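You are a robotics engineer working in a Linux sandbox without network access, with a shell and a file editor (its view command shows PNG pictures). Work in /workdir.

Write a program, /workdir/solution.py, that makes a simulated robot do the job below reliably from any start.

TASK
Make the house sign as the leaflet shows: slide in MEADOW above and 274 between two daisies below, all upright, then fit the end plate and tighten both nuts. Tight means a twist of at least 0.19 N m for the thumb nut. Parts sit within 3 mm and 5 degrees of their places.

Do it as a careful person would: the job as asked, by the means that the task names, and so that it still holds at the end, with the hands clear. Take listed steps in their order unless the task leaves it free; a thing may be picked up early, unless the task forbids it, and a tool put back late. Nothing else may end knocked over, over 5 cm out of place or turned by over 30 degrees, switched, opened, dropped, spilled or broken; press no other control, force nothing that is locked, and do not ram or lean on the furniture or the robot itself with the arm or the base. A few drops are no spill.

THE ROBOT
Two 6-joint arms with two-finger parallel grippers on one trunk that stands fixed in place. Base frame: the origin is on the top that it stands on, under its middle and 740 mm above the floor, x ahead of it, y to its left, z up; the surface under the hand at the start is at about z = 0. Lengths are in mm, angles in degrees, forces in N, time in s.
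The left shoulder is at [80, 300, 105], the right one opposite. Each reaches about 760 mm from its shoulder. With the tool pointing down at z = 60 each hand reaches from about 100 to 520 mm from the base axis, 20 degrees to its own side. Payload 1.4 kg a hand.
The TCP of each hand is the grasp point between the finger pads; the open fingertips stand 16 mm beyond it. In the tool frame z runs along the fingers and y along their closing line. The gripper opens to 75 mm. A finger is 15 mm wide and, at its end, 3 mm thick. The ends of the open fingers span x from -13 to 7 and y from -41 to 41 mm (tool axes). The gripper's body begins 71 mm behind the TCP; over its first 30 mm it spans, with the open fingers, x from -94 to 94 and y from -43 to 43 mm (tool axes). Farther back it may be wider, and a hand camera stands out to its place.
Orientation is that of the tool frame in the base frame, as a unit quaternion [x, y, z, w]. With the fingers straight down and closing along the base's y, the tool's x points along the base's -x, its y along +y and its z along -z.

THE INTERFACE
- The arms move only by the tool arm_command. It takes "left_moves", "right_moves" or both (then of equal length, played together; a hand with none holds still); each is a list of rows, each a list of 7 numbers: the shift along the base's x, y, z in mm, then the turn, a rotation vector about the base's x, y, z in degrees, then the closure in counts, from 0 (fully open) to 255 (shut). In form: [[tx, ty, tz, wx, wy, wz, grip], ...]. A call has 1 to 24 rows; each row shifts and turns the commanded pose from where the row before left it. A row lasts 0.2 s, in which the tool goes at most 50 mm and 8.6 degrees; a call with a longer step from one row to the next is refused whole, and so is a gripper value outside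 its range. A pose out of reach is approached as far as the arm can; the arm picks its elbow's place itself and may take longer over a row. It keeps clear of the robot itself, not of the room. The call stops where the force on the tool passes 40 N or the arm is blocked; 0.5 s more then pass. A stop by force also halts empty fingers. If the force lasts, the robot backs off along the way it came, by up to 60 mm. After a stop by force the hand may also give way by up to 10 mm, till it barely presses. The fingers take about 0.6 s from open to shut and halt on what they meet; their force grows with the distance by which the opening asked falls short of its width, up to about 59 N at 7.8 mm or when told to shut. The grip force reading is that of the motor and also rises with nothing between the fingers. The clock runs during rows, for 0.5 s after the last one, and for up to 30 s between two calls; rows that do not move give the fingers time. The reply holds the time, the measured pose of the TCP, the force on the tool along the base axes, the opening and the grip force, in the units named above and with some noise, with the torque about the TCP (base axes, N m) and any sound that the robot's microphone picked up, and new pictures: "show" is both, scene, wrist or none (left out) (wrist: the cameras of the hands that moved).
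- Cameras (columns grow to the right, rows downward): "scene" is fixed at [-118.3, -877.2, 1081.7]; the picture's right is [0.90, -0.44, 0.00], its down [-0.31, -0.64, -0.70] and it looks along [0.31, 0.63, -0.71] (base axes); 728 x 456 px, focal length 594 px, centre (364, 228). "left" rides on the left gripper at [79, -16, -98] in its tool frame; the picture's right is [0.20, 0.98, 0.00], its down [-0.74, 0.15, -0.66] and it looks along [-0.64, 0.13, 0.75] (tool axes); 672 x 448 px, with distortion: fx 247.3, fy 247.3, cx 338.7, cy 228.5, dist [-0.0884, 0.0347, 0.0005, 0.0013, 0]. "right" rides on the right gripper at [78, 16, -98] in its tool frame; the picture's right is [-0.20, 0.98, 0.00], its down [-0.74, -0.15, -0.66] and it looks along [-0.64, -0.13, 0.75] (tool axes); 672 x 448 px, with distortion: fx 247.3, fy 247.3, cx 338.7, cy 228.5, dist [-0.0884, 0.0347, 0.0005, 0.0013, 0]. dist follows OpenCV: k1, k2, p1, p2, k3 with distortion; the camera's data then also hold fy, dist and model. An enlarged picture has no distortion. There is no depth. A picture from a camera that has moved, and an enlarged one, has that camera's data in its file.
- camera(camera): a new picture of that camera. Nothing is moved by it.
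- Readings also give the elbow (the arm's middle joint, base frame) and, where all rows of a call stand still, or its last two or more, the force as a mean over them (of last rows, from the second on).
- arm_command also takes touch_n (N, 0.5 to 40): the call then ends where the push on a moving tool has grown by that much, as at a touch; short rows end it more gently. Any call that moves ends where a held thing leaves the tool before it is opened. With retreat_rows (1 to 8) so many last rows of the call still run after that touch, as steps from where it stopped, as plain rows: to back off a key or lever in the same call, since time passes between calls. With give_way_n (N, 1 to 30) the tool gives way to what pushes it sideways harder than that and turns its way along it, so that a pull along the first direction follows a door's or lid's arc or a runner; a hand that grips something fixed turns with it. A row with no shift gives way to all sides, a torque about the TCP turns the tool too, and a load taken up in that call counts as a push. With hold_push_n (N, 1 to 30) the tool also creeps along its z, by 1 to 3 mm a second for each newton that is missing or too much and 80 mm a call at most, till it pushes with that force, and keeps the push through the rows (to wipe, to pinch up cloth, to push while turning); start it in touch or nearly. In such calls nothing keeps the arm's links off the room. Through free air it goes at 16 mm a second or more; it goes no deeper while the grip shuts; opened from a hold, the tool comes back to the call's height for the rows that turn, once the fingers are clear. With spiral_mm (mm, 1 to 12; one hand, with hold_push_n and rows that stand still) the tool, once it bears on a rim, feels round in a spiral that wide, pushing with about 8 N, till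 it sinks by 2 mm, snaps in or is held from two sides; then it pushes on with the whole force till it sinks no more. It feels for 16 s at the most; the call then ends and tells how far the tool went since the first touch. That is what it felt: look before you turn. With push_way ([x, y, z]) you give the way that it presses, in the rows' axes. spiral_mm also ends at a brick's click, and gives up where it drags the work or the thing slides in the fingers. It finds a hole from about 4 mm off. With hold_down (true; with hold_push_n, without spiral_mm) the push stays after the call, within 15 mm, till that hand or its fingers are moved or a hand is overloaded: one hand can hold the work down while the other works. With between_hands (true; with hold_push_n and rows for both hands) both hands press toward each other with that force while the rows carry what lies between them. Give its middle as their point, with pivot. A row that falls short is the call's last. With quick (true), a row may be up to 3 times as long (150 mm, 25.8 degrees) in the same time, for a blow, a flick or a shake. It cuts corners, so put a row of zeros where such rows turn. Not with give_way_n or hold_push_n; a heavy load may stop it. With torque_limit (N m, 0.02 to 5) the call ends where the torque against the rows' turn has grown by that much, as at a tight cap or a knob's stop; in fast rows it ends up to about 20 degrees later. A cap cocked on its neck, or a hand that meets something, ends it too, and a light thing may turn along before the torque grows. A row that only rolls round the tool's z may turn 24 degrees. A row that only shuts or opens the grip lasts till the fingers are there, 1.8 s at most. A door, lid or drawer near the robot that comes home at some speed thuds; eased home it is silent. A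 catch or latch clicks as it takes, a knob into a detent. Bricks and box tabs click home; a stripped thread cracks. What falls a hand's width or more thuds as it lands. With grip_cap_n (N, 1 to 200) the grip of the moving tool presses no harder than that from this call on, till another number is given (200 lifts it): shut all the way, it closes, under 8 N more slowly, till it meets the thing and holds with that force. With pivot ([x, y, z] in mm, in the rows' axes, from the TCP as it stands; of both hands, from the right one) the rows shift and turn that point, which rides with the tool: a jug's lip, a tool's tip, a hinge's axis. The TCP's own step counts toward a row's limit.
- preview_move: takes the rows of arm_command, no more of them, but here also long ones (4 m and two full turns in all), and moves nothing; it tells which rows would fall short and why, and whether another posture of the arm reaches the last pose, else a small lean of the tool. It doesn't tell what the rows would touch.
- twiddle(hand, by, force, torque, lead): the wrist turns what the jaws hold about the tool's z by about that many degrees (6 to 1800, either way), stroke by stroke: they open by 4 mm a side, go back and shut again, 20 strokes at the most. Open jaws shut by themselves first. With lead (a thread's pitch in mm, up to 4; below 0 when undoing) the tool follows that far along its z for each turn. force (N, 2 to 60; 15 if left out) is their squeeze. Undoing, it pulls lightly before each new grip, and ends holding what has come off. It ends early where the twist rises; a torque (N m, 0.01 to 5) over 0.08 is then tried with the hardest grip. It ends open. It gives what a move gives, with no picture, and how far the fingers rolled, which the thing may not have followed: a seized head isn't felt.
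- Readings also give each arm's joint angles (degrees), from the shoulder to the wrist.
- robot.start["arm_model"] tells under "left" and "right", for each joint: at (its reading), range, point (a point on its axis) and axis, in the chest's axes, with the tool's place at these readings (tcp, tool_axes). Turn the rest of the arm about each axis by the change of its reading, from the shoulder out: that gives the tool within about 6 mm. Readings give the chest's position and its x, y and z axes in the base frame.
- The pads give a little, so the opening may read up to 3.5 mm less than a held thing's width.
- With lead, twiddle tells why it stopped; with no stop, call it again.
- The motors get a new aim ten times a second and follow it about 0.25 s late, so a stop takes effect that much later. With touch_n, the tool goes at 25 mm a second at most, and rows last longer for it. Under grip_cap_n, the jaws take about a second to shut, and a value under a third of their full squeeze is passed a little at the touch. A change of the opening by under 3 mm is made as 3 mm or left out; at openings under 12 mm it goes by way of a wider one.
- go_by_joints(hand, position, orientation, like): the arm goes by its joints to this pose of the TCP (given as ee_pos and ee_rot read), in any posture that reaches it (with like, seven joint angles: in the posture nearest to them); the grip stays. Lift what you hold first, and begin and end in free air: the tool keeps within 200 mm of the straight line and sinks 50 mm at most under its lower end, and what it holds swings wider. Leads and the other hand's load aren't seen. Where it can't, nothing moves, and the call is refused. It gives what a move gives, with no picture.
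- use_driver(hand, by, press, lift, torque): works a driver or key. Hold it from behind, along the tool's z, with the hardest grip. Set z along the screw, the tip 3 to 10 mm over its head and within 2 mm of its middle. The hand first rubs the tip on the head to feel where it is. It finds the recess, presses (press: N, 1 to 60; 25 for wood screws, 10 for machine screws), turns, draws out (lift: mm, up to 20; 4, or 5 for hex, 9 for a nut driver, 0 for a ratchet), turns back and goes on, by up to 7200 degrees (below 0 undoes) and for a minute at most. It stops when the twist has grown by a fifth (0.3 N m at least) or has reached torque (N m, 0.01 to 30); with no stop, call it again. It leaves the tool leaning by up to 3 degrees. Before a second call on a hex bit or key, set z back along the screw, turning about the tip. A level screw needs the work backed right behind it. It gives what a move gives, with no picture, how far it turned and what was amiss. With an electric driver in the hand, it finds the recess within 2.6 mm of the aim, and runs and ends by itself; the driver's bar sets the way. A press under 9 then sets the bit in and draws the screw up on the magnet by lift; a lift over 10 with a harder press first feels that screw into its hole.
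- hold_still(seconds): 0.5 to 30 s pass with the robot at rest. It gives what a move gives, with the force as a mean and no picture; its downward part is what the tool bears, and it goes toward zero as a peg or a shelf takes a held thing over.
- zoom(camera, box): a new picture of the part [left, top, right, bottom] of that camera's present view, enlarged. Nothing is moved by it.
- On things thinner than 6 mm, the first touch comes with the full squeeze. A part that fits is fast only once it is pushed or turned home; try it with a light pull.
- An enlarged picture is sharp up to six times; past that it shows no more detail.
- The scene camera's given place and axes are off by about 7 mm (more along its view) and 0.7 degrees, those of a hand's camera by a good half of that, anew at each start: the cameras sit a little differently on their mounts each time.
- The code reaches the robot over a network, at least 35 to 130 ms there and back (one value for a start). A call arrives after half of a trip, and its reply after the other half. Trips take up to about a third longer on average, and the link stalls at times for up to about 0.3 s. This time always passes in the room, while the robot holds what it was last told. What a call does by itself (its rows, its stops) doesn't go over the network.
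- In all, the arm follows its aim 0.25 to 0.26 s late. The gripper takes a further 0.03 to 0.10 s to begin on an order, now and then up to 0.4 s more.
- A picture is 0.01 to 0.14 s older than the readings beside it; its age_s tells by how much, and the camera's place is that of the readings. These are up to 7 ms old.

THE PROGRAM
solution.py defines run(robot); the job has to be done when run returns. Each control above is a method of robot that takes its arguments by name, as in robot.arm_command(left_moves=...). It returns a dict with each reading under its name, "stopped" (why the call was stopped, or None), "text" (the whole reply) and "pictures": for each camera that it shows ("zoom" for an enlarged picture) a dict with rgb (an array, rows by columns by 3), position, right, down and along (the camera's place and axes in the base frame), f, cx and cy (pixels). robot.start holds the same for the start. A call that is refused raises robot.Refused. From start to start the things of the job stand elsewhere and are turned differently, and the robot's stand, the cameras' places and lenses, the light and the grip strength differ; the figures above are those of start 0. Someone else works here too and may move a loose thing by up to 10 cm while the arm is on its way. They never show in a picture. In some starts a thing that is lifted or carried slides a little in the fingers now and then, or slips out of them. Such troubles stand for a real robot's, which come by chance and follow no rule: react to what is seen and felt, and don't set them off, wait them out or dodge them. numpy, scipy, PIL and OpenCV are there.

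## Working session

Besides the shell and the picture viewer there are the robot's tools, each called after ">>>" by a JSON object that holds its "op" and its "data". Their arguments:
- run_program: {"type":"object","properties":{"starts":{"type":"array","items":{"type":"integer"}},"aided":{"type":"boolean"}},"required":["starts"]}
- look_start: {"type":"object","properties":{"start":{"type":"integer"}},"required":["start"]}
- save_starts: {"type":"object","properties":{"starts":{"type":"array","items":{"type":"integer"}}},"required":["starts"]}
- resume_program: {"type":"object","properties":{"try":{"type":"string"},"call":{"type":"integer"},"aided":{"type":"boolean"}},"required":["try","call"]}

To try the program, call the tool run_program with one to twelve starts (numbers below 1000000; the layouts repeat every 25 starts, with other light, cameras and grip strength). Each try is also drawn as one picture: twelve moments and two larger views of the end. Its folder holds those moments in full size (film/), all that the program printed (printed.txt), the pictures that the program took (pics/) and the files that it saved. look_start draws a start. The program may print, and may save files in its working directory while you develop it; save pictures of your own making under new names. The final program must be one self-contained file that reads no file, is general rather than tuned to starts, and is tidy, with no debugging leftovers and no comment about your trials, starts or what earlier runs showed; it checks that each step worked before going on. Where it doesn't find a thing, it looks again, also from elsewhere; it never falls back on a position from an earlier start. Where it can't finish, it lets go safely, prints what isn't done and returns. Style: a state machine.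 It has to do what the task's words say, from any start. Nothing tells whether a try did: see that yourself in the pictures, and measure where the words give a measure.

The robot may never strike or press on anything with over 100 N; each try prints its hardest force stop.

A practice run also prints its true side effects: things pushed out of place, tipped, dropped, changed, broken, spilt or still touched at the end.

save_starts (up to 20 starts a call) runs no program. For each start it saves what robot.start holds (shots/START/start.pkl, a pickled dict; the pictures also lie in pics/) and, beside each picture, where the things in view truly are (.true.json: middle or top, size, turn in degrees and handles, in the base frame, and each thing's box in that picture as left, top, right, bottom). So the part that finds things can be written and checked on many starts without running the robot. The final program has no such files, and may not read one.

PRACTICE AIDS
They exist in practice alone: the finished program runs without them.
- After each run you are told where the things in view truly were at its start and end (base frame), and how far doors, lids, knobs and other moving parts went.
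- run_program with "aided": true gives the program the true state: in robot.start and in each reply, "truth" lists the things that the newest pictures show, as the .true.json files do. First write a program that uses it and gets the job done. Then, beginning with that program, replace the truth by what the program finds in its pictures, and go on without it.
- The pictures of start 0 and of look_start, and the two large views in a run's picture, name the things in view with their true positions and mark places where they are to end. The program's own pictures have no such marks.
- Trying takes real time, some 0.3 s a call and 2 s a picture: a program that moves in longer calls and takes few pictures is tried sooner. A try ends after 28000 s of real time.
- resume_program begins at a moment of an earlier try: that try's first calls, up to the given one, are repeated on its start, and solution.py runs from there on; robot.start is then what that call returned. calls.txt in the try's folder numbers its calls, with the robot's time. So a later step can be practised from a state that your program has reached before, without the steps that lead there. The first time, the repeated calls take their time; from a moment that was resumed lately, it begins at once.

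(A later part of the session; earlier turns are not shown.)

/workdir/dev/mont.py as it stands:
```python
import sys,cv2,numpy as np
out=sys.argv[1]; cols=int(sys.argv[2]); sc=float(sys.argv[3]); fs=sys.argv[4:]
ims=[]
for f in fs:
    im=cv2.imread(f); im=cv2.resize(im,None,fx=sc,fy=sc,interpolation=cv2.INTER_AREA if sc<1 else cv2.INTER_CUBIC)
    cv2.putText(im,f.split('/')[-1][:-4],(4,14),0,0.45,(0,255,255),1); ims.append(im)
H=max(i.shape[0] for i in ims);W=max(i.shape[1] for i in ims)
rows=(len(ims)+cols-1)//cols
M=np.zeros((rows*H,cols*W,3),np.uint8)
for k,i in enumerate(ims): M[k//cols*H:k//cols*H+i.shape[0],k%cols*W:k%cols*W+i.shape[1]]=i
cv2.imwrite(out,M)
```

```bash
cd /workdir; cat src/h_work.py; cat src/e_find.py
```

```text
# ---------------------------------------------------------------- moves and measurements that the states share

LOOKOUT = np.array([0, 5, 78, 86, 0, 0.0])
HAND_BOXES = ([0, 0, 360, 240], [312, 0, 672, 240])
LOOSE, HELD, LAID = range(3)


def lookout(arm, azimuth, roll=0):
    """A high posture; its azimuth and roll count away from the other arm."""
    return LOOKOUT + arm.side * np.array([azimuth, 0, 0, 0, 0, roll])


class Worker:
    """The robot at one step of the job, whose thing lies LOOSE, is HELD, or has been LAID in the frame.

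    `seen` is the frame's pose as the working arm last saw it, and `rest` the laid thing's pose in the frame."""

    def __init__(self, robot):
        self.robot, self.world = robot, World(robot)
        self.planner = Planner(self.world)
        self.steps, self.done, self.stage = leaflet_steps(), [], LOOSE
        self.grip = self.aim = self.seen = self.rest = None
        self.misses = 0

    @property
    def step(self):
        return self.steps[0]

    @property
    def arm(self):
        return self.grip.arm

    def load(self, arm):
        """Corners of what an arm holds, in its tool frame."""
        holds = self.stage == HELD and arm is self.arm
        return apply(inv(self.grip.hold), SHAPES[self.grip.label].hull()) if holds else NO_LOAD

    def lose(self, T):
        """The step's thing has to be sought, first around a pose."""
        self.stage, self.world.last_seen[self.step.label] = LOOSE, T

    # -- moving

    def go(self, arm, posture, gap=None):
        """Through the air to a posture; fingers that are to narrow do so first, those that are to open last."""
        arm.regain_step()
        gap = arm.gap if gap is None else gap
        if np.abs(posture - arm.q).max() > 1.5:
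            if gap < arm.gap - 3:
                arm.want_gap(gap)
            arm.follow(self.planner.way(arm, posture, min(gap, arm.gap), self.load(arm)))
            arm.regain_step()
        if abs(gap - arm.gap) > 4 and not len(self.load(arm)):
            arm.set_gap(gap)

    def travel(self, arm, tool, gap=None):
        """Park the other arm and take this one to a pose in free air."""
        self.aim = None
        for other in self.world.arms:
            if other is not arm:
                self.go(other, self.planner.parks[other])
        self.aim, posture = (arm, tool), arm.solve(tool)
        if np.isnan(posture).any():
            raise Blocked(f"a pose is beyond the {arm.name} arm's reach")
        self.go(arm, posture, gap)

    def rise(self, arm):
        """Straight up, until the fingertips and their load are clear of all the parts."""
        tool = arm.tool()
        lift = TRAVEL - apply(tool, np.vstack([hand_points(arm.gap), self.load(arm)]))[:, 2].min()
        path = arm.solve(shift(z=np.linspace(0, lift, 6)[1:]) @ tool)
        if lift > 3 and not np.isnan(path).all():
            arm.follow(path[~np.isnan(path[:, 0])], free=False)

    def lower(self, tool, pace):
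        """Straight down to a pose, unless something is in the way; the height that is left."""
        arm = self.arm
        for height in np.arange(0, max(arm.miss(tool)[0][2] - 4, 1), 18)[::-1]:
            arm.follow(arm.straight(shift(z=height) @ tool, pace), free=False)
            if arm.miss(tool)[0][2] > height + 5:
                break
        note("lowered", *arm.miss(tool), arm.reply[arm.name + "_wrist_force"])
        return arm.miss(tool)[0][2]

    def pinch(self):
        self.arm.set_gap(0)
        note("gap", self.arm.gap, self.grip.width)
        if not self.grip.holds():
            raise Setback(f"the fingers missed {self.step}")

    def release(self, stage, by=9):
        self.arm.set_gap(self.grip.width + by)
        self.stage = stage
        self.rise(self.arm)

    def thread_on(self, place):
        """Lower the held thing from a pose on the studs' tips until it has slid onto them, feeling round if it catches."""
        arm, tool = self.arm, place @ self.grip.hold
        arm.settle(shift(z=3) @ tool, within=0.6)
        note("over", *arm.miss(shift(z=3) @ tool))
        for radius in (0, 2, 3.5):
            if radius:
                angles = np.radians(np.linspace(0, 720, 23))
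                reach, sway = radius * np.sin(angles / 4) ** 0.3, 8 if self.grip.label == "nut" else 1.2
                path = arm.solve(place @ shift(reach * np.cos(angles), reach * np.sin(angles), -4)
                                 @ turn(2, sway * np.sin(1.5 * angles)) @ self.grip.hold)
                arm.follow(np.vstack([arm.q, path[~np.isnan(path[:, 0])]]), free=False)
            if self.lower(shift(z=-8) @ tool, pace=2) < 5:
                return
        raise Setback(f"{self.step} does not go onto the studs")

    # -- looking

    def scan(self, arm, postures):
        """Whole and enlarged views from postures."""
        wide, close = [], []
        for posture in postures:
            self.go(arm, posture, OPEN)
            wide.append(self.world.look(arm))
            close += [self.world.look(arm, part) for part in HAND_BOXES]
        self.go(arm, self.planner.parks[arm])
        return wide, close

    def close_up(self, T, margin):
        """An enlarged view of the step's thing at a pose."""
        return self.world.close_up(self.arm, apply(T, SHAPES[self.step.label].hull(margin)))

    def measure_hold(self):
        """Find how the thing now sits in the fingers; the view of it and of what lies below, or None."""
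        grip, arm = self.grip, self.arm
        view = self.close_up(arm.tool() @ inv(grip.hold), 30 if grip.label == "nut" else 15)
        fit = fit_held(view, grip.label, grip.hold, arm.mount)
        note("hold", view, [fit], fit and untwist(grip.hold @ arm.mount @ fit.in_camera))
        if fit:
            grip.hold = inv(arm.mount @ fit.in_camera)
            grip.fits_frame &= -0.5 < grip.tips() < grip.level + 4.5 and abs(tilt_of(grip.hold) - 180 + abs(grip.lean)) < 12
            return view

    def measure_frame(self, T):
        """Look at the frame's open end, leaving out the step's thing at the pose T and the nuts that are on."""
        world, frame = self.world, self.world.frame
        view = world.close_up(self.arm, apply(frame.pose, corners(box(40, 170, -90, 90, 0, 45))))
        others = [frame.pose @ step.final for step in self.done if step.label == "nut"]
        view = view.without([apply(place, SHAPES[self.step.label].hull(3)) for place in [T, *others]])
        fit = fit_slab(view, frame.label, inv(view.camera) @ frame.pose, STEADY, thorough=True)
        note("frame", view, [fit], fit and untwist(inv(frame.pose @ shift(131)) @ fit.pose @ shift(131)))
        if not fit or not frame.matches(fit.pose, 8):
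            world.retire(frame)
        if not fit:
            raise Blocked("the frame is not seen where it was")
        self.seen = fit.pose
        world.record(fit, 8)
        world.calibrate(1)

    def line_up(self):
        """Measure the held thing and the frame below it from one pose; the view of the thing."""
        view = self.measure_hold()
        self.grip.tries += 1
        if not view or not self.grip.fits_frame:
            self.grip.fits_frame = False
            raise (Setback if view else Blocked)(f"{self.step} does not sit well in the hand")
        self.measure_frame(self.arm.tool() @ inv(self.grip.hold))
        return view

    def inspect(self, spread, *work):
        """Measure how the thing lies in the frame, with a hand that can also get to the poses `work`."""
        label = self.step.label
        self.grip = self.planner.handler(label, levelled(self.rest), *work)
        self.travel(self.arm, hover(self.world.frame.pose @ levelled(self.rest)) @ self.grip.hold, self.grip.gap)
        self.measure_frame(self.world.frame.pose @ self.rest)
        view = self.close_up(self.seen @ self.rest, 18)
        if spread is IN_CHANNEL:
            view = view.without(apply(self.seen, corners(box(-106, 106, a - 1, b + 1, LIP_TOP - 3.5, LIP_TOP))) for a, b in LIPS)
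        fit = fit_known(view, label, self.seen @ self.rest, spread)
        note("inspect", view, [fit], fit and untwist(inv(self.seen) @ fit.pose), self.arm.name, self.grip.lean)
        if not fit:
            self.misses += 1
            if self.misses % 2 == 0:
                self.lose(self.seen @ self.rest)
            raise Blocked(f"{self.step} is not seen in the frame")
        self.rest, self.misses = inv(self.seen) @ fit.pose, 0


# ---------------------------------------------------------------- finding things in a picture

BLUE, YELLOW, RED = (-0.9, -1.05), (-0.45, 1.2), (-0.65, 1.0)
FINGER_OUTLINES = {
    -1: ([(6.6, 3.4, 12.4), (6.6, 4.5, 6.1), (6.6, 5.9, -1.5), (6.6, 7.2, -10.1), (6.6, 11.4, -21.1), (6.6, 17, -34.3)],
         [(5, 0.7, 16.1), (0.2, 1, 17.7), (-8.2, 1.8, 22.2), (-12.7, 1.8, 18.4), (-19, 2, 13), (-28, 2.4, 5.3)],
         [(6.4, 2.9, 14.4), (6.4, 2, 14.8)]),
    1: ([(6.6, 1.7, 13.2), (6.6, 2.7, 7.8), (6.6, 3.9, 1.2), (6.6, 5, -6.6), (6.6, 7.8, -16.1), (6.6, 13, -27.9)],
        [(5, -1, 14.6), (0.2, -0.8, 15.4), (-8.2, 1.1, 18.8), (-12.7, 1.4, 14.6), (-19, 1.6, 8.8), (-28, 2.5, 0.6)],
        [(6.5, -0.1, 14.4), (6.4, 1.2, 14.8)])}


def painted_face(label):
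    """Brightness and warmth of a tile's face, at 2 cells a mm about its middle (rows along x)."""
    face = np.zeros((161, 161, 2), np.float32)
    face[:, round(80 + 2 * BAND_Y):], face[:, :round(80 + 2 * WAVE_Y)] = YELLOW, BLUE
    for width, *points in GLYPHS.get(label, ()):
        cells = np.round(80 + 2 * np.reshape(points, (-1, 2))[:, ::-1]).astype(np.int32)
        cv2.polylines(face, [cells], False, RED if label == "daisy" else BLUE, round(2 * width - 1))
    if label == "daisy":
        cv2.circle(face, (83, 80), 8, YELLOW, -1)
    return cv2.GaussianBlur(face, (0, 0), 2)


def unit(patches):
    """Patches (..., samples, channels) as zero-mean unit vectors, for correlation."""
    centred = (patches - patches.mean(-2, keepdims=True)).reshape(patches.shape[:-2] + (-1,))
    return centred / (length(centred)[..., None] + 1e-6)


FACE_POINTS = grid(np.arange(-15, 15.1, 1.5), np.arange(-25.5, 25.6, 1.5), [TILE_THICK])
ON_GLYPH = np.abs(FACE_POINTS[:, 1] - 1.5) < 17
FACES = np.array([painted_face(label)[tuple((80 + 2 * FACE_POINTS[:, :2]).astype(int).T)] for label in GLYPHS])


class Plan:
    """Colours on a level grid (rows along x), and where they are seen."""

    def __init__(self, colour, seen, xs, ys):
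        self.colour, self.seen, self.xs, self.ys = colour, seen, xs, ys
        self.cell = xs[1] - xs[0]
        self.layers = np.dstack([colour[..., 0] * seen, colour[..., 1] * seen, seen]).astype(np.float32)

    def without(self, mask):
        return Plan(self.colour, self.seen & ~mask, self.xs, self.ys)

    def mean(self, pattern, reach, yaw):
        """Mean brightness and warmth, and the share that is seen, under a pattern of a thing's own x and y."""
        steps = self.cell * np.arange(-(reach // self.cell) - 1, reach // self.cell + 2)
        x, y = np.meshgrid(steps, steps, indexing="ij")
        cosine, sine = np.cos(np.radians(yaw)), np.sin(np.radians(yaw))
        kernel = pattern(cosine * x + sine * y, cosine * y - sine * x).astype(np.float32)
        bright, warm, count = cv2.split(cv2.filter2D(self.layers, -1, kernel, borderType=cv2.BORDER_CONSTANT))
        return bright / np.maximum(count, 0.5), warm / np.maximum(count, 0.5), count / kernel.sum()

    def peaks(self, scores, yaws, least, spacing, most):
        """Poses of the highest local maxima of scores (yaw, x, y)."""
        scores = np.array(scores, np.float32)
        best, size = scores.max(0), int(spacing / self.cell) * 2 + 1
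        found = np.argwhere((best == cv2.dilate(best, np.ones((size, size)))) & (best > least))
        found = sorted(found, key=lambda cell: -best[tuple(cell)])[:most]
        return [flat(self.xs[i], self.ys[j], yaws[scores[:, i, j].argmax()]) for i, j in found]

    def spot(self, label):
        """Likely places of a kind of thing."""
        return self.spot_tiles() if label in WIDTHS else self.spot_nuts() if label == "nut" else self.spot_slabs(label)

    def spot_tiles(self):
        """Tiles have a yellow band, a white middle and a blue wave."""
        scores = {}
        for yaw in range(0, 180, 15):
            top, middle, bottom = (self.mean(lambda x, y: (np.abs(x) < 16.5) & (np.abs(y - at) < half), 32, yaw)
                                   for at, half in ((24, 3.3), (0, 20), (-24, 3.3)))
            for heading, band, wave in ((yaw, top, bottom), (yaw + 180, bottom, top)):
                least = np.minimum.reduce([band[1] - middle[1] + 0.2, middle[1] - wave[1], 1.5 * (middle[0] - wave[0])])
                scores[heading] = (least + 0.15 * (band[1] - wave[1])) * (np.minimum(top[2], bottom[2]) > 0.5)
        return self.peaks(list(scores.values()), list(scores), 0.22, 12, 24)

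    def spot_nuts(self):
        """Nuts are discs that are warmer in colour than all around them."""
        _, warm, share = self.mean(lambda x, y: np.hypot(x, y) < 10.5, 11, 0)
        around = [self.mean(lambda x, y: np.hypot(x - 22, y) < 5.5, 27, yaw)[1] for yaw in range(0, 360, 60)]
        return self.peaks([(warm - np.sort(around, 0)[-2]) * (share > 0.7)], [0], 0.12, 14, 14)

    def spot_slabs(self, label):
        """The frame and the plate are rectangles that are colder in colour than their surroundings."""
        (a, b), yaws, scores = SHAPES[label].half, np.arange(0, 180, 5), []
        for yaw in yaws:
            def warmth(pattern):
                return self.mean(pattern, np.hypot(a, b) + 15, yaw)[1:]
            inside, share = warmth(lambda x, y: (np.abs(x) < a) & (np.abs(y) < b))
            sides = [warmth(lambda x, y: (np.abs(k * x - a - 8) < 6) & (np.abs(y) < b))[0] for k in (1, -1)]
            sides += [warmth(lambda x, y: (np.abs(k * y - b - 8) < 6) & (np.abs(x) < a))[0] for k in (1, -1)]
            scores.append((np.sort(sides, 0)[:3].mean(0) - inside) * (share > 0.6))
        places = self.peaks(scores, yaws, 0.1, 30, 6)
        return places if label == "plate" else places + [place @ turn(2, 180) for place in places]


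def window(view, middle, reach, cell, height):
    """The plan at a height around a place, cut down to what the view shows of it; None if nothing."""
    xs, ys = (middle[k] + np.arange(-reach, reach + 0.1, cell) for k in range(2))
    colour, seen = view.plan(inv(view.camera) @ shift(z=height), xs, ys)
    seen &= np.hypot(xs[:, None] - view.camera[0, 3], ys - view.camera[1, 3]) < 2.4 * view.camera[2, 3]
    if seen.sum() * cell ** 2 < 1000:
        return None
    rows, columns = (slice(k.min(), k.max() + 2) for k in np.nonzero(seen))
    return Plan(colour[rows, columns], seen[rows, columns], xs[rows], ys[columns])


def match_face(view, places, labels):
    """Correlation of the picture with tile faces at several places: of the whole, and of the glyph."""
    uv = view.pixels(apply(places, FACE_POINTS))
    patches = view.sample(view.blurred(0.7 * view.scale(places[0])), uv)[..., :2]
    seen = view.shows(uv).mean(0) > 0.7
    if seen.mean() < 0.5:
        return np.zeros((2, len(places), len(labels)))
    faces = FACES[[list(GLYPHS).index(label) for label in labels]]
    return np.array([unit(patches[:, part]) @ unit(faces[:, part]).T for part in (seen, seen & ON_GLYPH)])


def edge_stages(view, shape, place, *reaches):
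    """Fitting stages that search so many mm, but two pixels at least."""
    return [(shape.edges, max(2.0, round(reach * view.scale(place))), None) for reach in reaches]


def fit_tile(view, expected, spread):
    """The tile near a place in the camera's frame, with the label that its face shows."""
    labels, place, ray = list(GLYPHS), expected, expected[:3, 3] + TILE_THICK * expected[:3, 2]
    for step, least in ((1.5, 0.4), (1, 0.5), (0.4, 0.55)):
        nudges = step * grid((-3, 0, 3), (-3, 0, 3), (-7, 0, 7), (-0.045, 0, 0.045))
        places = shift(*(nudges[:, 3:] * ray).T) @ place @ flat(*nudges[:, :3].T)
        whole = match_face(view, places, labels)[0]
        at, which = np.unravel_index(whole.argmax(), whole.shape)
        place = places[at]
        if whole.max() < least:
            return None
    fit = view.fit(expected, edge_stages(view, SHAPES[labels[which]], place, 2, 1.5, 1, 1), spread, place)
    whole, glyph = match_face(view, fit.in_camera[None], labels)[:, 0]
    second, first = np.argsort(glyph)[-2:]
    sure = whole[first] > 0.7 and glyph[first] > max(0.6, glyph[second] + 0.1) and fit.share > 0.7
    return fit.named(labels[first], sure and WIDTHS[labels[first]] == WIDTHS[labels[which]])


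def fit_nut(view, place, spread):
    """A nut: first its rim against all that is less warm, then all its edges."""
    def rim(eye):
        edges = SHAPES["nut"].edges(eye)
        far_side = ((eye - edges[:, :3]) * edges[:, 6:]).sum(1) < 0
        return edges[(length(edges[:, :2]) > 6) & (far_side | (edges[:, 2] == NUT_BOSS))]
    stages = [(rim, max(2.0, round(reach * view.scale(place))), -WARMTH) for reach in (6, 3, 2)]
    return view.fit(place, stages + edge_stages(view, SHAPES["nut"], place, 1.2, 0.8), (*spread[:5], 0.01))


def fit_loose_nut(view, place, spread):
    fit = fit_nut(view, place, spread)
    rings = np.array([circle(0, 0, NUT_HEIGHT, radius, 12)[:, :3] for radius in (1.2, 7.5)])
    hole, top = np.median(view.sample(view.colour, view.pixels(apply(fit.in_camera, rings)))[..., 0], 1)
    return fit.named("nut", fit.share > 0.7 and fit.count > 50 and top - hole > 0.12)


def fit_stud(view, place):
    """The stud whose axis is near the z axis of a place; only its place in plan is free."""
    edges = SHAPES["stud"].edges
    stages = [(edges, max(2.0, round(reach * view.scale(place))), -WARMTH) for reach in (2.5, 1.5)]
    fit = view.fit(place, stages + [(edges, 2.0, None)], (2, 2, 0.01, 0.01, 0.01, 0.01))
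    return fit.named("stud", fit.share > 0.7)


def fit_slab(view, label, place, spread, thorough=False):
    """The frame or the plate: first its outline against the wood, then all its edges, if need be from other starts."""
    shape, scale = SHAPES[label], view.scale(place)
    reaches = [round(reach * scale) for reach in 1.5 * spread[0] / np.array([1, 2, 4]) if reach > max(2, 2.5 / scale)]
    stages = edge_stages(view, shape, place, 2, 1.5, 1, 0.7)
    fit = view.fit(place, [(shape.outline, reach, WARMTH) for reach in reaches] + stages, spread)
    if fit.merit < 0.94 and (fit.share > 0.45 or thorough):
        for start in itertools.chain([place], view.likely_places(shape, fit.in_camera if fit.share > 0.5 else place, 10)):
            fit = max(fit, view.fit(place, stages, spread, start), key=lambda fit: fit.merit)
            if fit.merit > 0.94:
                break
    return fit.named(label, fit.share > 0.7 and fit.count > 110)


def fit_thing(view, label, T, spread):
    """The fit of a thing that is expected near the pose T; None if the view does not bear it out."""
    place = inv(view.camera) @ T
    if label in WIDTHS:
        return fit_tile(view, place, spread)
    return fit_loose_nut(view, place, spread) if label == "nut" else fit_slab(view, label, place, spread)


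def fit_outline(view, label, place, spread):
    """The fit of a thing whose identity is known."""
    if label == "nut":
        return fit_nut(view, place, spread)
    return view.fit(place, edge_stages(view, SHAPES[label], place, 4, 2, 1, 0.7), spread)


def fit_known(view, label, T, spread):
    """The fit of a thing that should be at the pose T; its edges will do where glare hides the rest."""
    fit = fit_thing(view, label, T, spread)
    if fit:
        return fit if fit.label == label else None
    fit = fit_outline(view, label, inv(view.camera) @ T, spread)
    return fit.named(label, fit.share > 0.8 and fit.count > 40)


def fit_held(view, label, hold, mount):
    """A thing between the fingers, which may have slid and pitched along their faces; None if it is not seen."""
    def slid(nudges):
        x, z, pitch = nudges.T
        return inv(mount) @ shift(x, 0, z + TIP - 4) @ turn(1, pitch) @ shift(z=4 - TIP) @ inv(hold)
    closing = np.abs(hold[:3, 1]) > 0.7
    spread = (3, 3, 3, 3, 3) if label == "nut" else np.r_[np.where(closing, 0.8, 5), np.where(closing, 6, 0.8)]
    if label in WIDTHS:
        nudge = np.zeros(3)
        for step in (1, 0.33):
            nudges = nudge + step * grid(range(-12, 13, 3), range(-3, 10, 3), range(-24, 25, 8))
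            likeness = match_face(view, slid(nudges), [label])[0, :, 0] - 0.003 * length(nudges / (1, 1, 2))
            nudge = nudges[likeness.argmax()]
        if likeness.max() > 0.6:
            stages = edge_stages(view, SHAPES[label], slid(nudge), 1.5, 1, 0.7)
            fit = max((view.fit(slid(nudge), stages, spread, slid(nudge + x * X)) for x in (0, -1.5, 1.5)), key=lambda fit: fit.share)
            fit.like = likeness.max()  # dev
            return fit.named(label, fit.share > 0.6)
    best = Fit(None, None)
    for nudge in sorted(grid((0, -2, 2, -4, 4, -7, 7, -11, 11), (0, 6), (0, -12, 12, -24, 24)), key=length):
        best = max(best, fit_outline(view, label, slid(nudge), spread), key=lambda fit: fit.share * fit.count)
        if best.share > 0.9:
            break
    return best.named(label, best.share > 0.65)


def find(view, label, middle, reach, spread, base=0.0):
    """Fits of the things of a kind that lie at the height `base` around a place."""
    top, cell = (9, 2.0) if label == "nut" else (8, 3.0)
    plan = window(view, middle, reach, cell, base + top)
    fits = [fit_thing(view, label, shift(z=base) @ place, spread) for place in (plan.spot(label) if plan else [])]
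    kept = []
    for fit in sorted(filter(None, fits), key=lambda fit: -fit.count):
        if all(length(fit.in_camera[:3, 3] - other.in_camera[:3, 3]) > 20 for other in kept):
            kept.append(fit)
    return kept


def find_mount(view, side):
    """Pose of a hand camera in its tool frame, from the outline of the open fingers; None if unclear."""
    edges = []
    for finger, lines in FINGER_OUTLINES.items():
        for line, outward, step in zip(lines, (finger * Y, -finger * Y, Z), (1.2, 1.2, 0.23)):
            points = (np.array(line) + OPEN / 2 * Y) * (1, finger, 1)
            edges += [segment(a, b, outward, step) for a, b in zip(points, points[1:])]
    edges, expected = np.vstack(edges) * np.tile((1, side, 1), 3), inv(nominal_mount(side))
    nudges = grid(range(-10, 11), range(-9, 10), range(-10, 11, 2)) @ expected[:3, :3]
    normals = 2 * view.edge_normals(expected, edges[::3])[1]
    uv = view.pixels(apply(expected, edges[::3, :3] + nudges[:, None]))
    brightness = cv2.GaussianBlur(view.colour[..., 0], (0, 0), 1)
    contrast = np.clip(view.sample(brightness, uv + normals) - view.sample(brightness, uv - normals), -0.3, 0.5)
    fit = view.fit(expected, [(lambda eye: edges, reach, BRIGHTNESS) for reach in (4, 3, 2, 2)],
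                   (10, 10, 10, 0.3, 0.3, 0.3), start=expected @ shift(*nudges[contrast.mean(1).argmax()]))
    return inv(fit.in_camera) if fit.share > 0.8 else None


def hide_hand(view, mount, gap):
    for side in (1, -1):
        hull = finger_hull(side, gap)
        view.hide(apply(inv(mount), (hull[:, None] + grid((-1.5, 1.5), (-2, 2), (1,))).reshape(-1, 3)))
    view.hide(apply(inv(mount), corners(box(-90, 14, -60, 60, -100, -58))))
```

```bash
cd /workdir; cat src/d_view.py; cat src/c_shapes.py; ls runs/031_start9/dbg | sed -n '40,70p'
```

```text
# ---------------------------------------------------------------- pictures

WARMTH = np.array([0, 1, 0], np.float32)
BRIGHTNESS = np.array([1, 0, 0], np.float32)


class View:
    """One picture with its camera; `free` marks the pixels that are not masked."""

    def __init__(self, picture, eye):
        self.rgb, self.eye = np.asarray(picture["rgb"]), eye
        self.focal = np.array([picture["f"], picture.get("fy", picture["f"])])
        self.centre = np.array([picture["cx"], picture["cy"]]) - 0.5
        self.distortion = np.array(picture.get("dist", [0] * 5), float)
        self.size = np.array(self.rgb.shape[1::-1])
        self.free = np.ones(self.rgb.shape[:2], np.uint8)

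    @property
    @functools.lru_cache(maxsize=3)
    def plain(self):
        return np.float32(self.rgb) / np.float32(1.7 * self.rgb.mean())

    @property
    @functools.lru_cache(maxsize=3)
    def colour(self):
        """Log brightness, warmth (red over blue) and greenness."""
        return cv2.transform(np.log(np.float32(self.rgb) + 12), np.array([[2, 2, 2], [6, 0, -6], [-3, 6, -3]]) / 6)

    @functools.lru_cache(maxsize=8)
    def smoothed(self, level):
        return cv2.GaussianBlur(self.colour, (0, 0), np.exp(level / 2.5))

    @property
    def camera(self):
        return self.eye.camera()

    def scale(self, place):
        """Pixels a mm at a place in the camera's frame."""
        return self.focal[0] / length(place[:3, 3])

    def blurred(self, pixels):
        return self.smoothed(round(2.5 * np.log(max(pixels, 0.4))))

    def pixels(self, points):
        """Pixels of points given in the camera's frame."""
        depth = np.maximum(points[..., 2], 1e-3)
        x, y = points[..., 0] / depth, points[..., 1] / depth
        r = np.minimum(x * x + y * y, 4)
        k1, k2, p1, p2, k3 = self.distortion
        gain = 1 + r * (k1 + r * (k2 + r * k3))
        return np.stack([x * gain + 2 * p1 * x * y + p2 * (r + 2 * x * x),
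                         y * gain + p1 * (r + 2 * y * y) + 2 * p2 * x * y], -1) * self.focal + self.centre

    @staticmethod
    def sample(image, uv, method=cv2.INTER_LINEAR, border=cv2.BORDER_REPLICATE):
        places = np.clip(uv, -10, 4000).astype(np.float32).reshape(uv.shape[0], -1, 2)
        return cv2.remap(image, places, None, method, borderMode=border).reshape(uv.shape[:-1] + image.shape[2:])

    def shows(self, uv):
        return self.sample(self.free, uv, cv2.INTER_NEAREST, cv2.BORDER_CONSTANT) > 0

    def hide(self, points):
        """Mask the hull of points given in the camera's frame."""
        points = points[points[:, 2] > 5]
        if len(points) > 2:
            hull = cv2.convexHull(np.clip(self.pixels(points), -9000, 9000).astype(np.int32))
            cv2.fillConvexPoly(self.free, hull, 0)

    def without(self, hulls):
        """The same view with some hulls masked, which are given in the base frame."""
        view = copy.copy(self)
        view.free = self.free.copy()
        for points in hulls:
            view.hide(apply(inv(self.camera), points))
        return view

    def plan(self, in_camera, xs, ys):
        """Colours on a grid in the plane z = 0 of a frame (rows along x), and where they are seen."""
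        points = in_camera[:3, 3] + xs[:, None, None] * in_camera[:3, 0] + ys[None, :, None] * in_camera[:3, 1]
        uv = self.pixels(points)
        coarse = self.focal[0] * (xs[1] - xs[0]) / max(np.median(length(points)), 50)
        return self.sample(self.blurred(0.4 * coarse), uv), self.shows(uv) & (points[..., 2] > 10)

    def edge_normals(self, in_camera, edges):
        points = apply(in_camera, edges[:, :3])
        uv = self.pixels(points)
        along, outward = (self.pixels(points + 0.2 * edges[:, k:k + 3] @ in_camera[:3, :3].T) - uv for k in (3, 6))
        normals = along[:, ::-1] * (-1, 1) / (length(along)[:, None] + 1e-9)
        return uv, normals * np.where((outward * normals).sum(1) < 0, -1, 1)[:, None]

    def nearest_edges(self, uv, normals, reach, rising):
        """Offset and strength of the likeliest edge along each normal.

        `rising` names the colour that grows outward; with None any contrast counts."""
        steps = np.arange(-reach - 1.5, reach + 1.6, 0.5)
        across = np.array([-1.5, 0, 1.5])[:, None] * (normals[:, ::-1] * (-1, 1))[:, None, None]
        places = (uv[:, None] + steps[:, None] * normals[:, None])[:, :, None] + across
        profile = self.sample(self.plain if rising is None else self.colour, places).mean(2)
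        slope = profile[:, 3:] - profile[:, :-3]
        slope = length(slope) if rising is None else slope @ rising
        seen = self.shows(places[:, :, 1])
        seen, steps = seen[:, 5:] & seen[:, :-5], steps[2:-3] + 0.25
        before, here, after = slope[:, :-2], slope[:, 1:-1], slope[:, 2:]
        merit = np.sqrt(np.maximum(here, 0)) * np.exp(-(steps / reach) ** 2) * ((here >= after) & (here > before) & seen)
        at = np.arange(len(uv)), merit.argmax(1)
        vertex = 0.25 * (after[at] - before[at]) / np.maximum(2 * here[at] - before[at] - after[at], 1e-6)
        found = merit[at] > 0
        return np.where(found, steps[at[1]] + vertex, 0), np.where(found, here[at], 0)

    def likely_places(self, shape, place, reach):
        """Shifts of a place at which a shape's edges have the most contrast across them, best first."""
        edges = shape.edges(inv(place)[:3, 3])
        edges = edges[self.shows(self.pixels(apply(place, edges[:, :3]))[None])[0]] if len(edges) else edges
        if len(edges) < 15:
            return
        edges, step = edges[::len(edges) // 150 + 1], max(1.5 / self.scale(place), 1.2)
        nudges = grid(*[np.arange(-reach, reach, step)] * 2, range(-4, 5, 2))
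        across = self.edge_normals(place, edges)[1] * max(1, 0.6 * step * self.scale(place))
        uv, image = self.pixels(apply(place, edges[:, :3] + nudges[:, None])), cv2.GaussianBlur(self.plain, (0, 0), 1)
        contrast = length(self.sample(image, uv + across) - self.sample(image, uv - across))
        merit = (np.minimum(contrast, 0.08) * self.shows(uv)).mean(1)
        for _ in range(4):
            best = nudges[merit.argmax()]
            merit[length(nudges - best) < 3] = 0
            yield place @ shift(*best)

    def fit(self, expected, stages, spread, start=None):
        """Pose of a shape in the camera's frame, from its edges.

        Each stage is (edges seen from a point, reach in pixels, rising colour); `spread` tells how far
        the pose may differ from the expected one along and about each of its own axes."""
        T, prior = expected if start is None else start, np.diag(1 / np.square(spread, dtype=float))
        for edges_from, reach, rising in stages:
            edges = edges_from(inv(T)[:3, 3])
            uv, normals = self.edge_normals(T, edges) if len(edges) else (np.zeros((1, 2)) - 9, None)
            seen = self.shows(uv[:, None])[:, 0]
            if seen.sum() < 15:
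                return Fit(self.eye, T)
            edges, uv, normals = edges[seen], uv[seen], normals[seen]
            offsets, strength = self.nearest_edges(uv, normals, reach, rising)
            goals = uv + offsets[:, None] * normals
            for scale in np.maximum(reach / np.array([1, 2, 4, 4]), 0.5):
                points = apply(T, edges[:, :3])
                uv = self.pixels(points)
                errors = ((goals - uv) * normals).sum(1)
                slopes = np.stack([((self.pixels(points + 0.1 * T[:3, k]) - uv) * normals).sum(1) * 10
                                   for k in range(3)], 1)
                J = np.c_[slopes, np.radians(np.cross(edges[:, :3], slopes))]
                weights = np.clip((strength - 0.02) / 0.08, 0, 1) / (2 * scale * (1 + (errors / scale) ** 2)) ** 2
                information = J.T @ (J * weights[:, None])
                pull = J.T @ (weights * errors) - prior @ untwist(inv(expected) @ T)
                T = T @ twist(np.linalg.solve(information + prior, pull))
        good = (np.abs(errors) < 1 + 0.2 * self.focal[0] / T[2, 3]) & (strength > 0.04)
        Fit.latest = edges, errors, good  # dev
        offset = untwist(inv(expected) @ T)
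        return Fit(self.eye, T, information, good.mean(), good.sum(), offset @ prior @ offset)


class Fit:
    """A measured pose in a camera's frame, with the share and number of edge samples that bear it out.

    Its merit is that share, less some for the surprise of finding the thing there."""

    def __init__(self, eye, in_camera, information=None, share=0.0, count=0, surprise=0.0):
        self.eye, self.in_camera, self.information, self.label = eye, in_camera, information, None
        self.share, self.count, self.merit = share, count, share - 0.01 * surprise
        self.detail = Fit.latest if count else None  # dev

    @property
    def pose(self):
        return self.eye.camera() @ self.in_camera

    def named(self, label, sound):
        self.label = label
        return self if sound else None


# ---------------------------------------------------------------- shapes

# In the sign frame's own axes x runs toward its open end and y toward the upper row.
TILE_LENGTH, TILE_THICK, BEVEL, BAND_Y, WAVE_Y = 55.0, 8.0, 0.6, 21.2, -19.5
FLOOR, RAIL_TOP, LIP_TOP, STUD_TOP = 14.4, 17.7, 25.9, 38.0
CHANNEL_END, CHANNEL_Y = 105.2, 33.2
STUD_X, STUD_Y, STUD_RADIUS = 131.0, 67.4, 2.9
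PLATE_THICK, NUT_RADIUS, NUT_BOSS, NUT_HEIGHT = 8.0, 12.25, 4.0, 13.0
LIPS, RAILS = ((-7.6, 7.6), (58.6, 74.1), (-74.1, -58.6)), ((-5, 5), (61.4, 74.1), (-74.1, -61.4))
NEAR_SIDE, ANY_SIDE, FAR_SIDE = 1, 0, -1


def segment(a, b, outward, step=4.0):
    """Edge samples as rows of point, tangent and outward direction."""
    a, b = np.array(a, float), np.array(b, float)
    count = max(2, int(length(b - a) / step))
    points = a + (np.arange(count)[:, None] + 0.5) / count * (b - a)
    return np.c_[points, np.tile(np.r_[(b - a) / length(b - a), outward], (count, 1))]


def rectangle(x0, x1, y0, y1, z, step=4.0):
    """Edge samples that run counterclockwise."""
    sides = (((x1, y0 + 1), (x1, y1 - 1), X), ((x1 - 1, y1), (x0 + 1, y1), Y),
             ((x0, y1 - 1), (x0, y0 + 1), -X), ((x0 + 1, y0), (x1 - 1, y0), -Y))
    return np.vstack([segment((*a, z), (*b, z), outward, step) for a, b, outward in sides])


def circle(x, y, z, radius, count):
    spokes = turn(2, np.arange(count) * 360 / count)
    return np.c_[(x, y, z) + radius * spokes[:, :3, 0], spokes[:, :3, 1], spokes[:, :3, 0]]


def box(x0, x1, y0, y1, z0, z1):
    return [(x0, min(y0, y1), z0), (x1, max(y0, y1), z1)]


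def corners(extent):
    return grid(*np.transpose(extent))


def hidden(eye, points, boxes):
    """Which points are hidden from the eye by one of the boxes."""
    ray = (eye - points)[:, None] + 1e-9
    a, b = (boxes[:, 0] + 0.15 - points[:, None]) / ray, (boxes[:, 1] - 0.15 - points[:, None]) / ray
    enter, leave = np.minimum(a, b).max(2), np.maximum(a, b).min(2)
    return ((leave > np.maximum(enter, 0)) & (enter < 1)).any(1)


class Shape:
    """Solid boxes, and groups of edges: (samples, the side on which they show, radius of their rounding)."""

    def __init__(self, boxes, groups, vertices=None):
        self.boxes, self.groups = np.array(boxes, float), groups
        self.vertices = corners(self.boxes[0]) if vertices is None else vertices
        self.half = self.boxes[:, 1, :2].max(0)
        self.samples = np.vstack([group[0] for group in groups])
        self.sides, self.radii = np.repeat([group[1:] for group in groups], [len(group[0]) for group in groups], 0).T

    def edges(self, eye):
        """Edge samples that can be seen from a point of the shape's frame."""
        found, rounded = self.samples.copy(), self.radii > 0
        sight = (eye - found[:, :3]) / length(eye - found[:, :3])[:, None]
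        shown = self.sides * (sight * found[:, 6:]).sum(1) >= 0.06 * np.abs(self.sides)
        grazed = np.cross(found[rounded, 3:6], sight[rounded])
        found[rounded, 6:] = grazed / length(grazed)[:, None]
        found[:, :3] += self.radii[:, None] * found[:, 6:]
        found = found[shown]
        return found if len(self.boxes) == 1 else found[~hidden(eye, found[:, :3], self.boxes)]

    def hull(self, margin=0.0):
        """Corners of the main body, widened in plan."""
        return self.vertices * (*(1 + margin / self.half), 1)

    def outline(self, eye):
        """The visible edges that have the bare table beyond them."""
        found = self.edges(eye)
        beyond = found[:, :3] + found[:, 6:]
        ground = eye + (beyond - eye) * (eye[2] / (eye[2] - beyond[:, 2]))[:, None]
        return found[~hidden(eye, ground, self.boxes)]


def tile_shape(width):
    x, y = width / 2, TILE_LENGTH / 2
    face = rectangle(-x, x, -y, y, TILE_THICK - BEVEL, 1.5)
    band = segment((1 - x, BAND_Y, TILE_THICK), (x - 1, BAND_Y, TILE_THICK), Y, 2)
    return Shape([box(-x, x, -y, y, 0, TILE_THICK)], [(face, ANY_SIDE, 0), (band, ANY_SIDE, 0)])


def plate_shape():
    return Shape([box(-25, 25, -78, 78, 0, PLATE_THICK), box(-7, 7, -22, 22, 0, 20)],
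                 [(rectangle(-25, 25, -78, 78, PLATE_THICK, 2.5), ANY_SIDE, 0),
                  (rectangle(-25, 25, -78, 78, 0, 2.5), NEAR_SIDE, 0),
                  *((circle(0, y, PLATE_THICK, 3.75, 12), ANY_SIDE, 0) for y in (-STUD_Y, STUD_Y))])


def nut_shape():
    r = NUT_RADIUS
    return Shape([box(-r, r, -r, r, 0, NUT_HEIGHT)],
                 [(circle(0, 0, NUT_HEIGHT, r, 60), ANY_SIDE, 0), (circle(0, 0, NUT_BOSS, r, 40), NEAR_SIDE, 0),
                  (circle(0, 0, NUT_HEIGHT, 3.3, 20), ANY_SIDE, 0)],
                 np.vstack([circle(0, 0, z, radius, 12)[:, :3] for z, radius in ((0, 8), (NUT_BOSS, r), (NUT_HEIGHT, r))]))


def stud_shape(x, y, foot):
    """A stud from the height `foot` up to its chamfer."""
    low, high = (x, y, foot + 2), (x, y, STUD_TOP - 2)
    flanks = np.vstack([segment(low, high, X, 0.8), segment(high, low, X, 0.8)])
    return Shape([box(x - 1.7, x + 1.7, y - 1.7, y + 1.7, 0, STUD_TOP - 1.5)],
                 [(flanks, ANY_SIDE, STUD_RADIUS), (circle(x, y, STUD_TOP - 1.2, STUD_RADIUS, 24), FAR_SIDE, 0)])


def frame_shape(closed):
    """The slab with its fixed plate, lips and studs, and with either the low rails or the end plate."""
    boxes = [box(-158.5, 158.5, -78.5, 78.5, 1.5, FLOOR - 1.2), box(-156, -106, -78, 78, 0, LIP_TOP),
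             box(-138, -124, -22, 22, 0, 38)]
    groups = [(rectangle(-156, 156, -76, 76, FLOOR - 4), FAR_SIDE, 4), (rectangle(-156, 156, -76, 76, 4, 5), NEAR_SIDE, 4),
              (rectangle(-156, -106, -78, 78, LIP_TOP), ANY_SIDE, 0)]
    for side, lip, rail in zip((0, 1, -1), LIPS, RAILS):
        top = rectangle(-106, CHANNEL_END, *lip, LIP_TOP, 3)
        outermost, end = top[:, 7] * side > 0, top[:, 6] > 0
        boxes += [box(-106, CHANNEL_END, *lip, 0, LIP_TOP), box(CHANNEL_END, 156, *rail, 0, RAIL_TOP - 1)]
        groups += [(top[~outermost & ~(end & closed)], ANY_SIDE, 0), (top[outermost], FAR_SIDE, 0)]
        if not closed:
            groups += [(rectangle(CHANNEL_END, 156.1, *rail, z, 2.5), shown, 0)
                       for z, shown in ((FLOOR, NEAR_SIDE), (RAIL_TOP - 0.9, FAR_SIDE))]
        if side:
            stud = stud_shape(STUD_X, side * STUD_Y, RAIL_TOP + closed * PLATE_THICK + 2)
            boxes += [*stud.boxes, box(-138, -124, side * 60, side * 75, 0, 31)]
            groups += stud.groups
    if closed:
        plate, place = plate_shape(), np.r_[STUD_X, 0, RAIL_TOP, [0] * 6]
        boxes += list(plate.boxes + place[:3])
        groups += [(plate.groups[0][0] + place, FAR_SIDE, 0)]
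    return Shape(boxes, groups)


def finger_hull(side, gap):
    """Corners of one finger in the tool frame."""
    sections = ((TIP, -3, 6.5, 3), (0, -13, 7, 5.5), (-20, -28, 7, 12), (-40, -42, 8, 20), (-60, -60, 10, 27))
    return np.array([(x, side * (gap / 2 + y), z) for z, back, front, thick in sections
                     for x in (back, front) for y in (0, thick)], float)


# Painted strokes on each tile: a width, then the points of a line.
GLYPHS = {
    "M": ((1.5, -11, 15.5, -10, -13.5), (3.5, -8, 15, -1.5, -9.5), (1.5, -1.5, -9.5, 7, 16), (4.5, 8.5, 14, 8.5, -12)),
    "E": ((5.5, -6, 14, -6, -11), (2, -11, 14.5, 8, 14.5, 8.5, 10), (2.5, -5, 1.5, 5, 1.5), (2, -11, -12, 9, -12, 10, -7)),
    "A": ((2, -9, -11, -11.5, -13, -1, 16), (5.5, 0.5, 13.5, 8.5, -11.5), (2, -6, -2, 5, -3)),
    "D": ((5.5, -7, 13, -7, -10.5), (2, -11, 14.5, 1, 14.5), (4, 3, 14, 8, 10, 9.5, 0.5, 8, -7, 4, -11), (1.5, -11, -12, 1, -12)),
    "O": ((5, -7.5, 11, -9.5, 7, -9.5, -4, -7.5, -8), (5, 6.5, 12, 9.5, 6, 9.5, -2, 7.5, -8),
          (2, -7, 13, -1, 14.5, 3, 14.5, 7, 13), (2, -7, -10, -1, -12.7, 1, -12.7, 7, -10)),
    "W": ((4.5, -10.5, 15, -5, -9.5), (1.8, -5.5, -12, 1.5, 12), (3.5, 1.5, 11, 5.5, -9), (1.8, 5.5, -12.5, 12, 16)),
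    "2": ((2, -6.5, 10, -5, 14.5, 2, 14.5), (4.5, 2, 14, 5.3, 10, 4, 3.5, -6.5, -11), (4.5, -6, -11, 6.5, -11)),
    "7": ((4.5, -6, 13, 6, 14), (3.2, 6.5, 12, -3, -12)),
    "4": ((5.5, 4, 13, 4, -11), (2, 4, 16, -8.5, -5), (4, -8, -5.5, 7, -5.5)),
    "5": ((4, -5, 13.5, 6, 13.5), (2, -6, 14.5, -6, 3), (4.3, -2, 3.3, 3, 2.5, 5.5, -2, 5.5, -7, 3.5, -10.5), (2, 3, -12, -7, -11.5)),
    "daisy": ((25, 0, 1.7, 0, 1.7),),
}
WIDTHS = {label: 35.0 if label in "MEADOW" else 42.0 for label in GLYPHS}
SHAPES = {"frame": frame_shape(False), "closed frame": frame_shape(True), "plate": plate_shape(), "nut": nut_shape(),
          "stud": stud_shape(0, 0, RAIL_TOP + PLATE_THICK + 1),
          **{label: tile_shape(width) for label, width in WIDTHS.items()}}
v040_inspect.jpg
v041_frame.jpg
v042_inspect.jpg
v043_measure.jpg
v044_hold.jpg
v045_frame.jpg
v046_frame.jpg
v047_inspect.jpg
v048_frame.jpg
v049_inspect.jpg
v050_frame.jpg
v051_inspect.jpg
v052_around.jpg
v053_measure.jpg
v054_measure.jpg
v055_measure.jpg
v056_measure.jpg
v057_measure.jpg
v058_measure.jpg
v059_measure.jpg
v060_around.jpg
v061_measure.jpg
v062_around.jpg
v063_measure.jpg
v064_measure.jpg
v065_measure.jpg
```

```bash
cd /workdir/dev; D=../runs/031_start9/dbg; python mont.py ../tmp/m.png 3 0.75 $D/v047_inspect.jpg $D/v048_frame.jpg $D/v049_inspect.jpg $D/v050_frame.jpg $D/v051_inspect.jpg $D/v052_around.jpg $D/v053_measure.jpg $D/v059_measure.jpg $D/v060_around.jpg
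```

```text
(no output)
```

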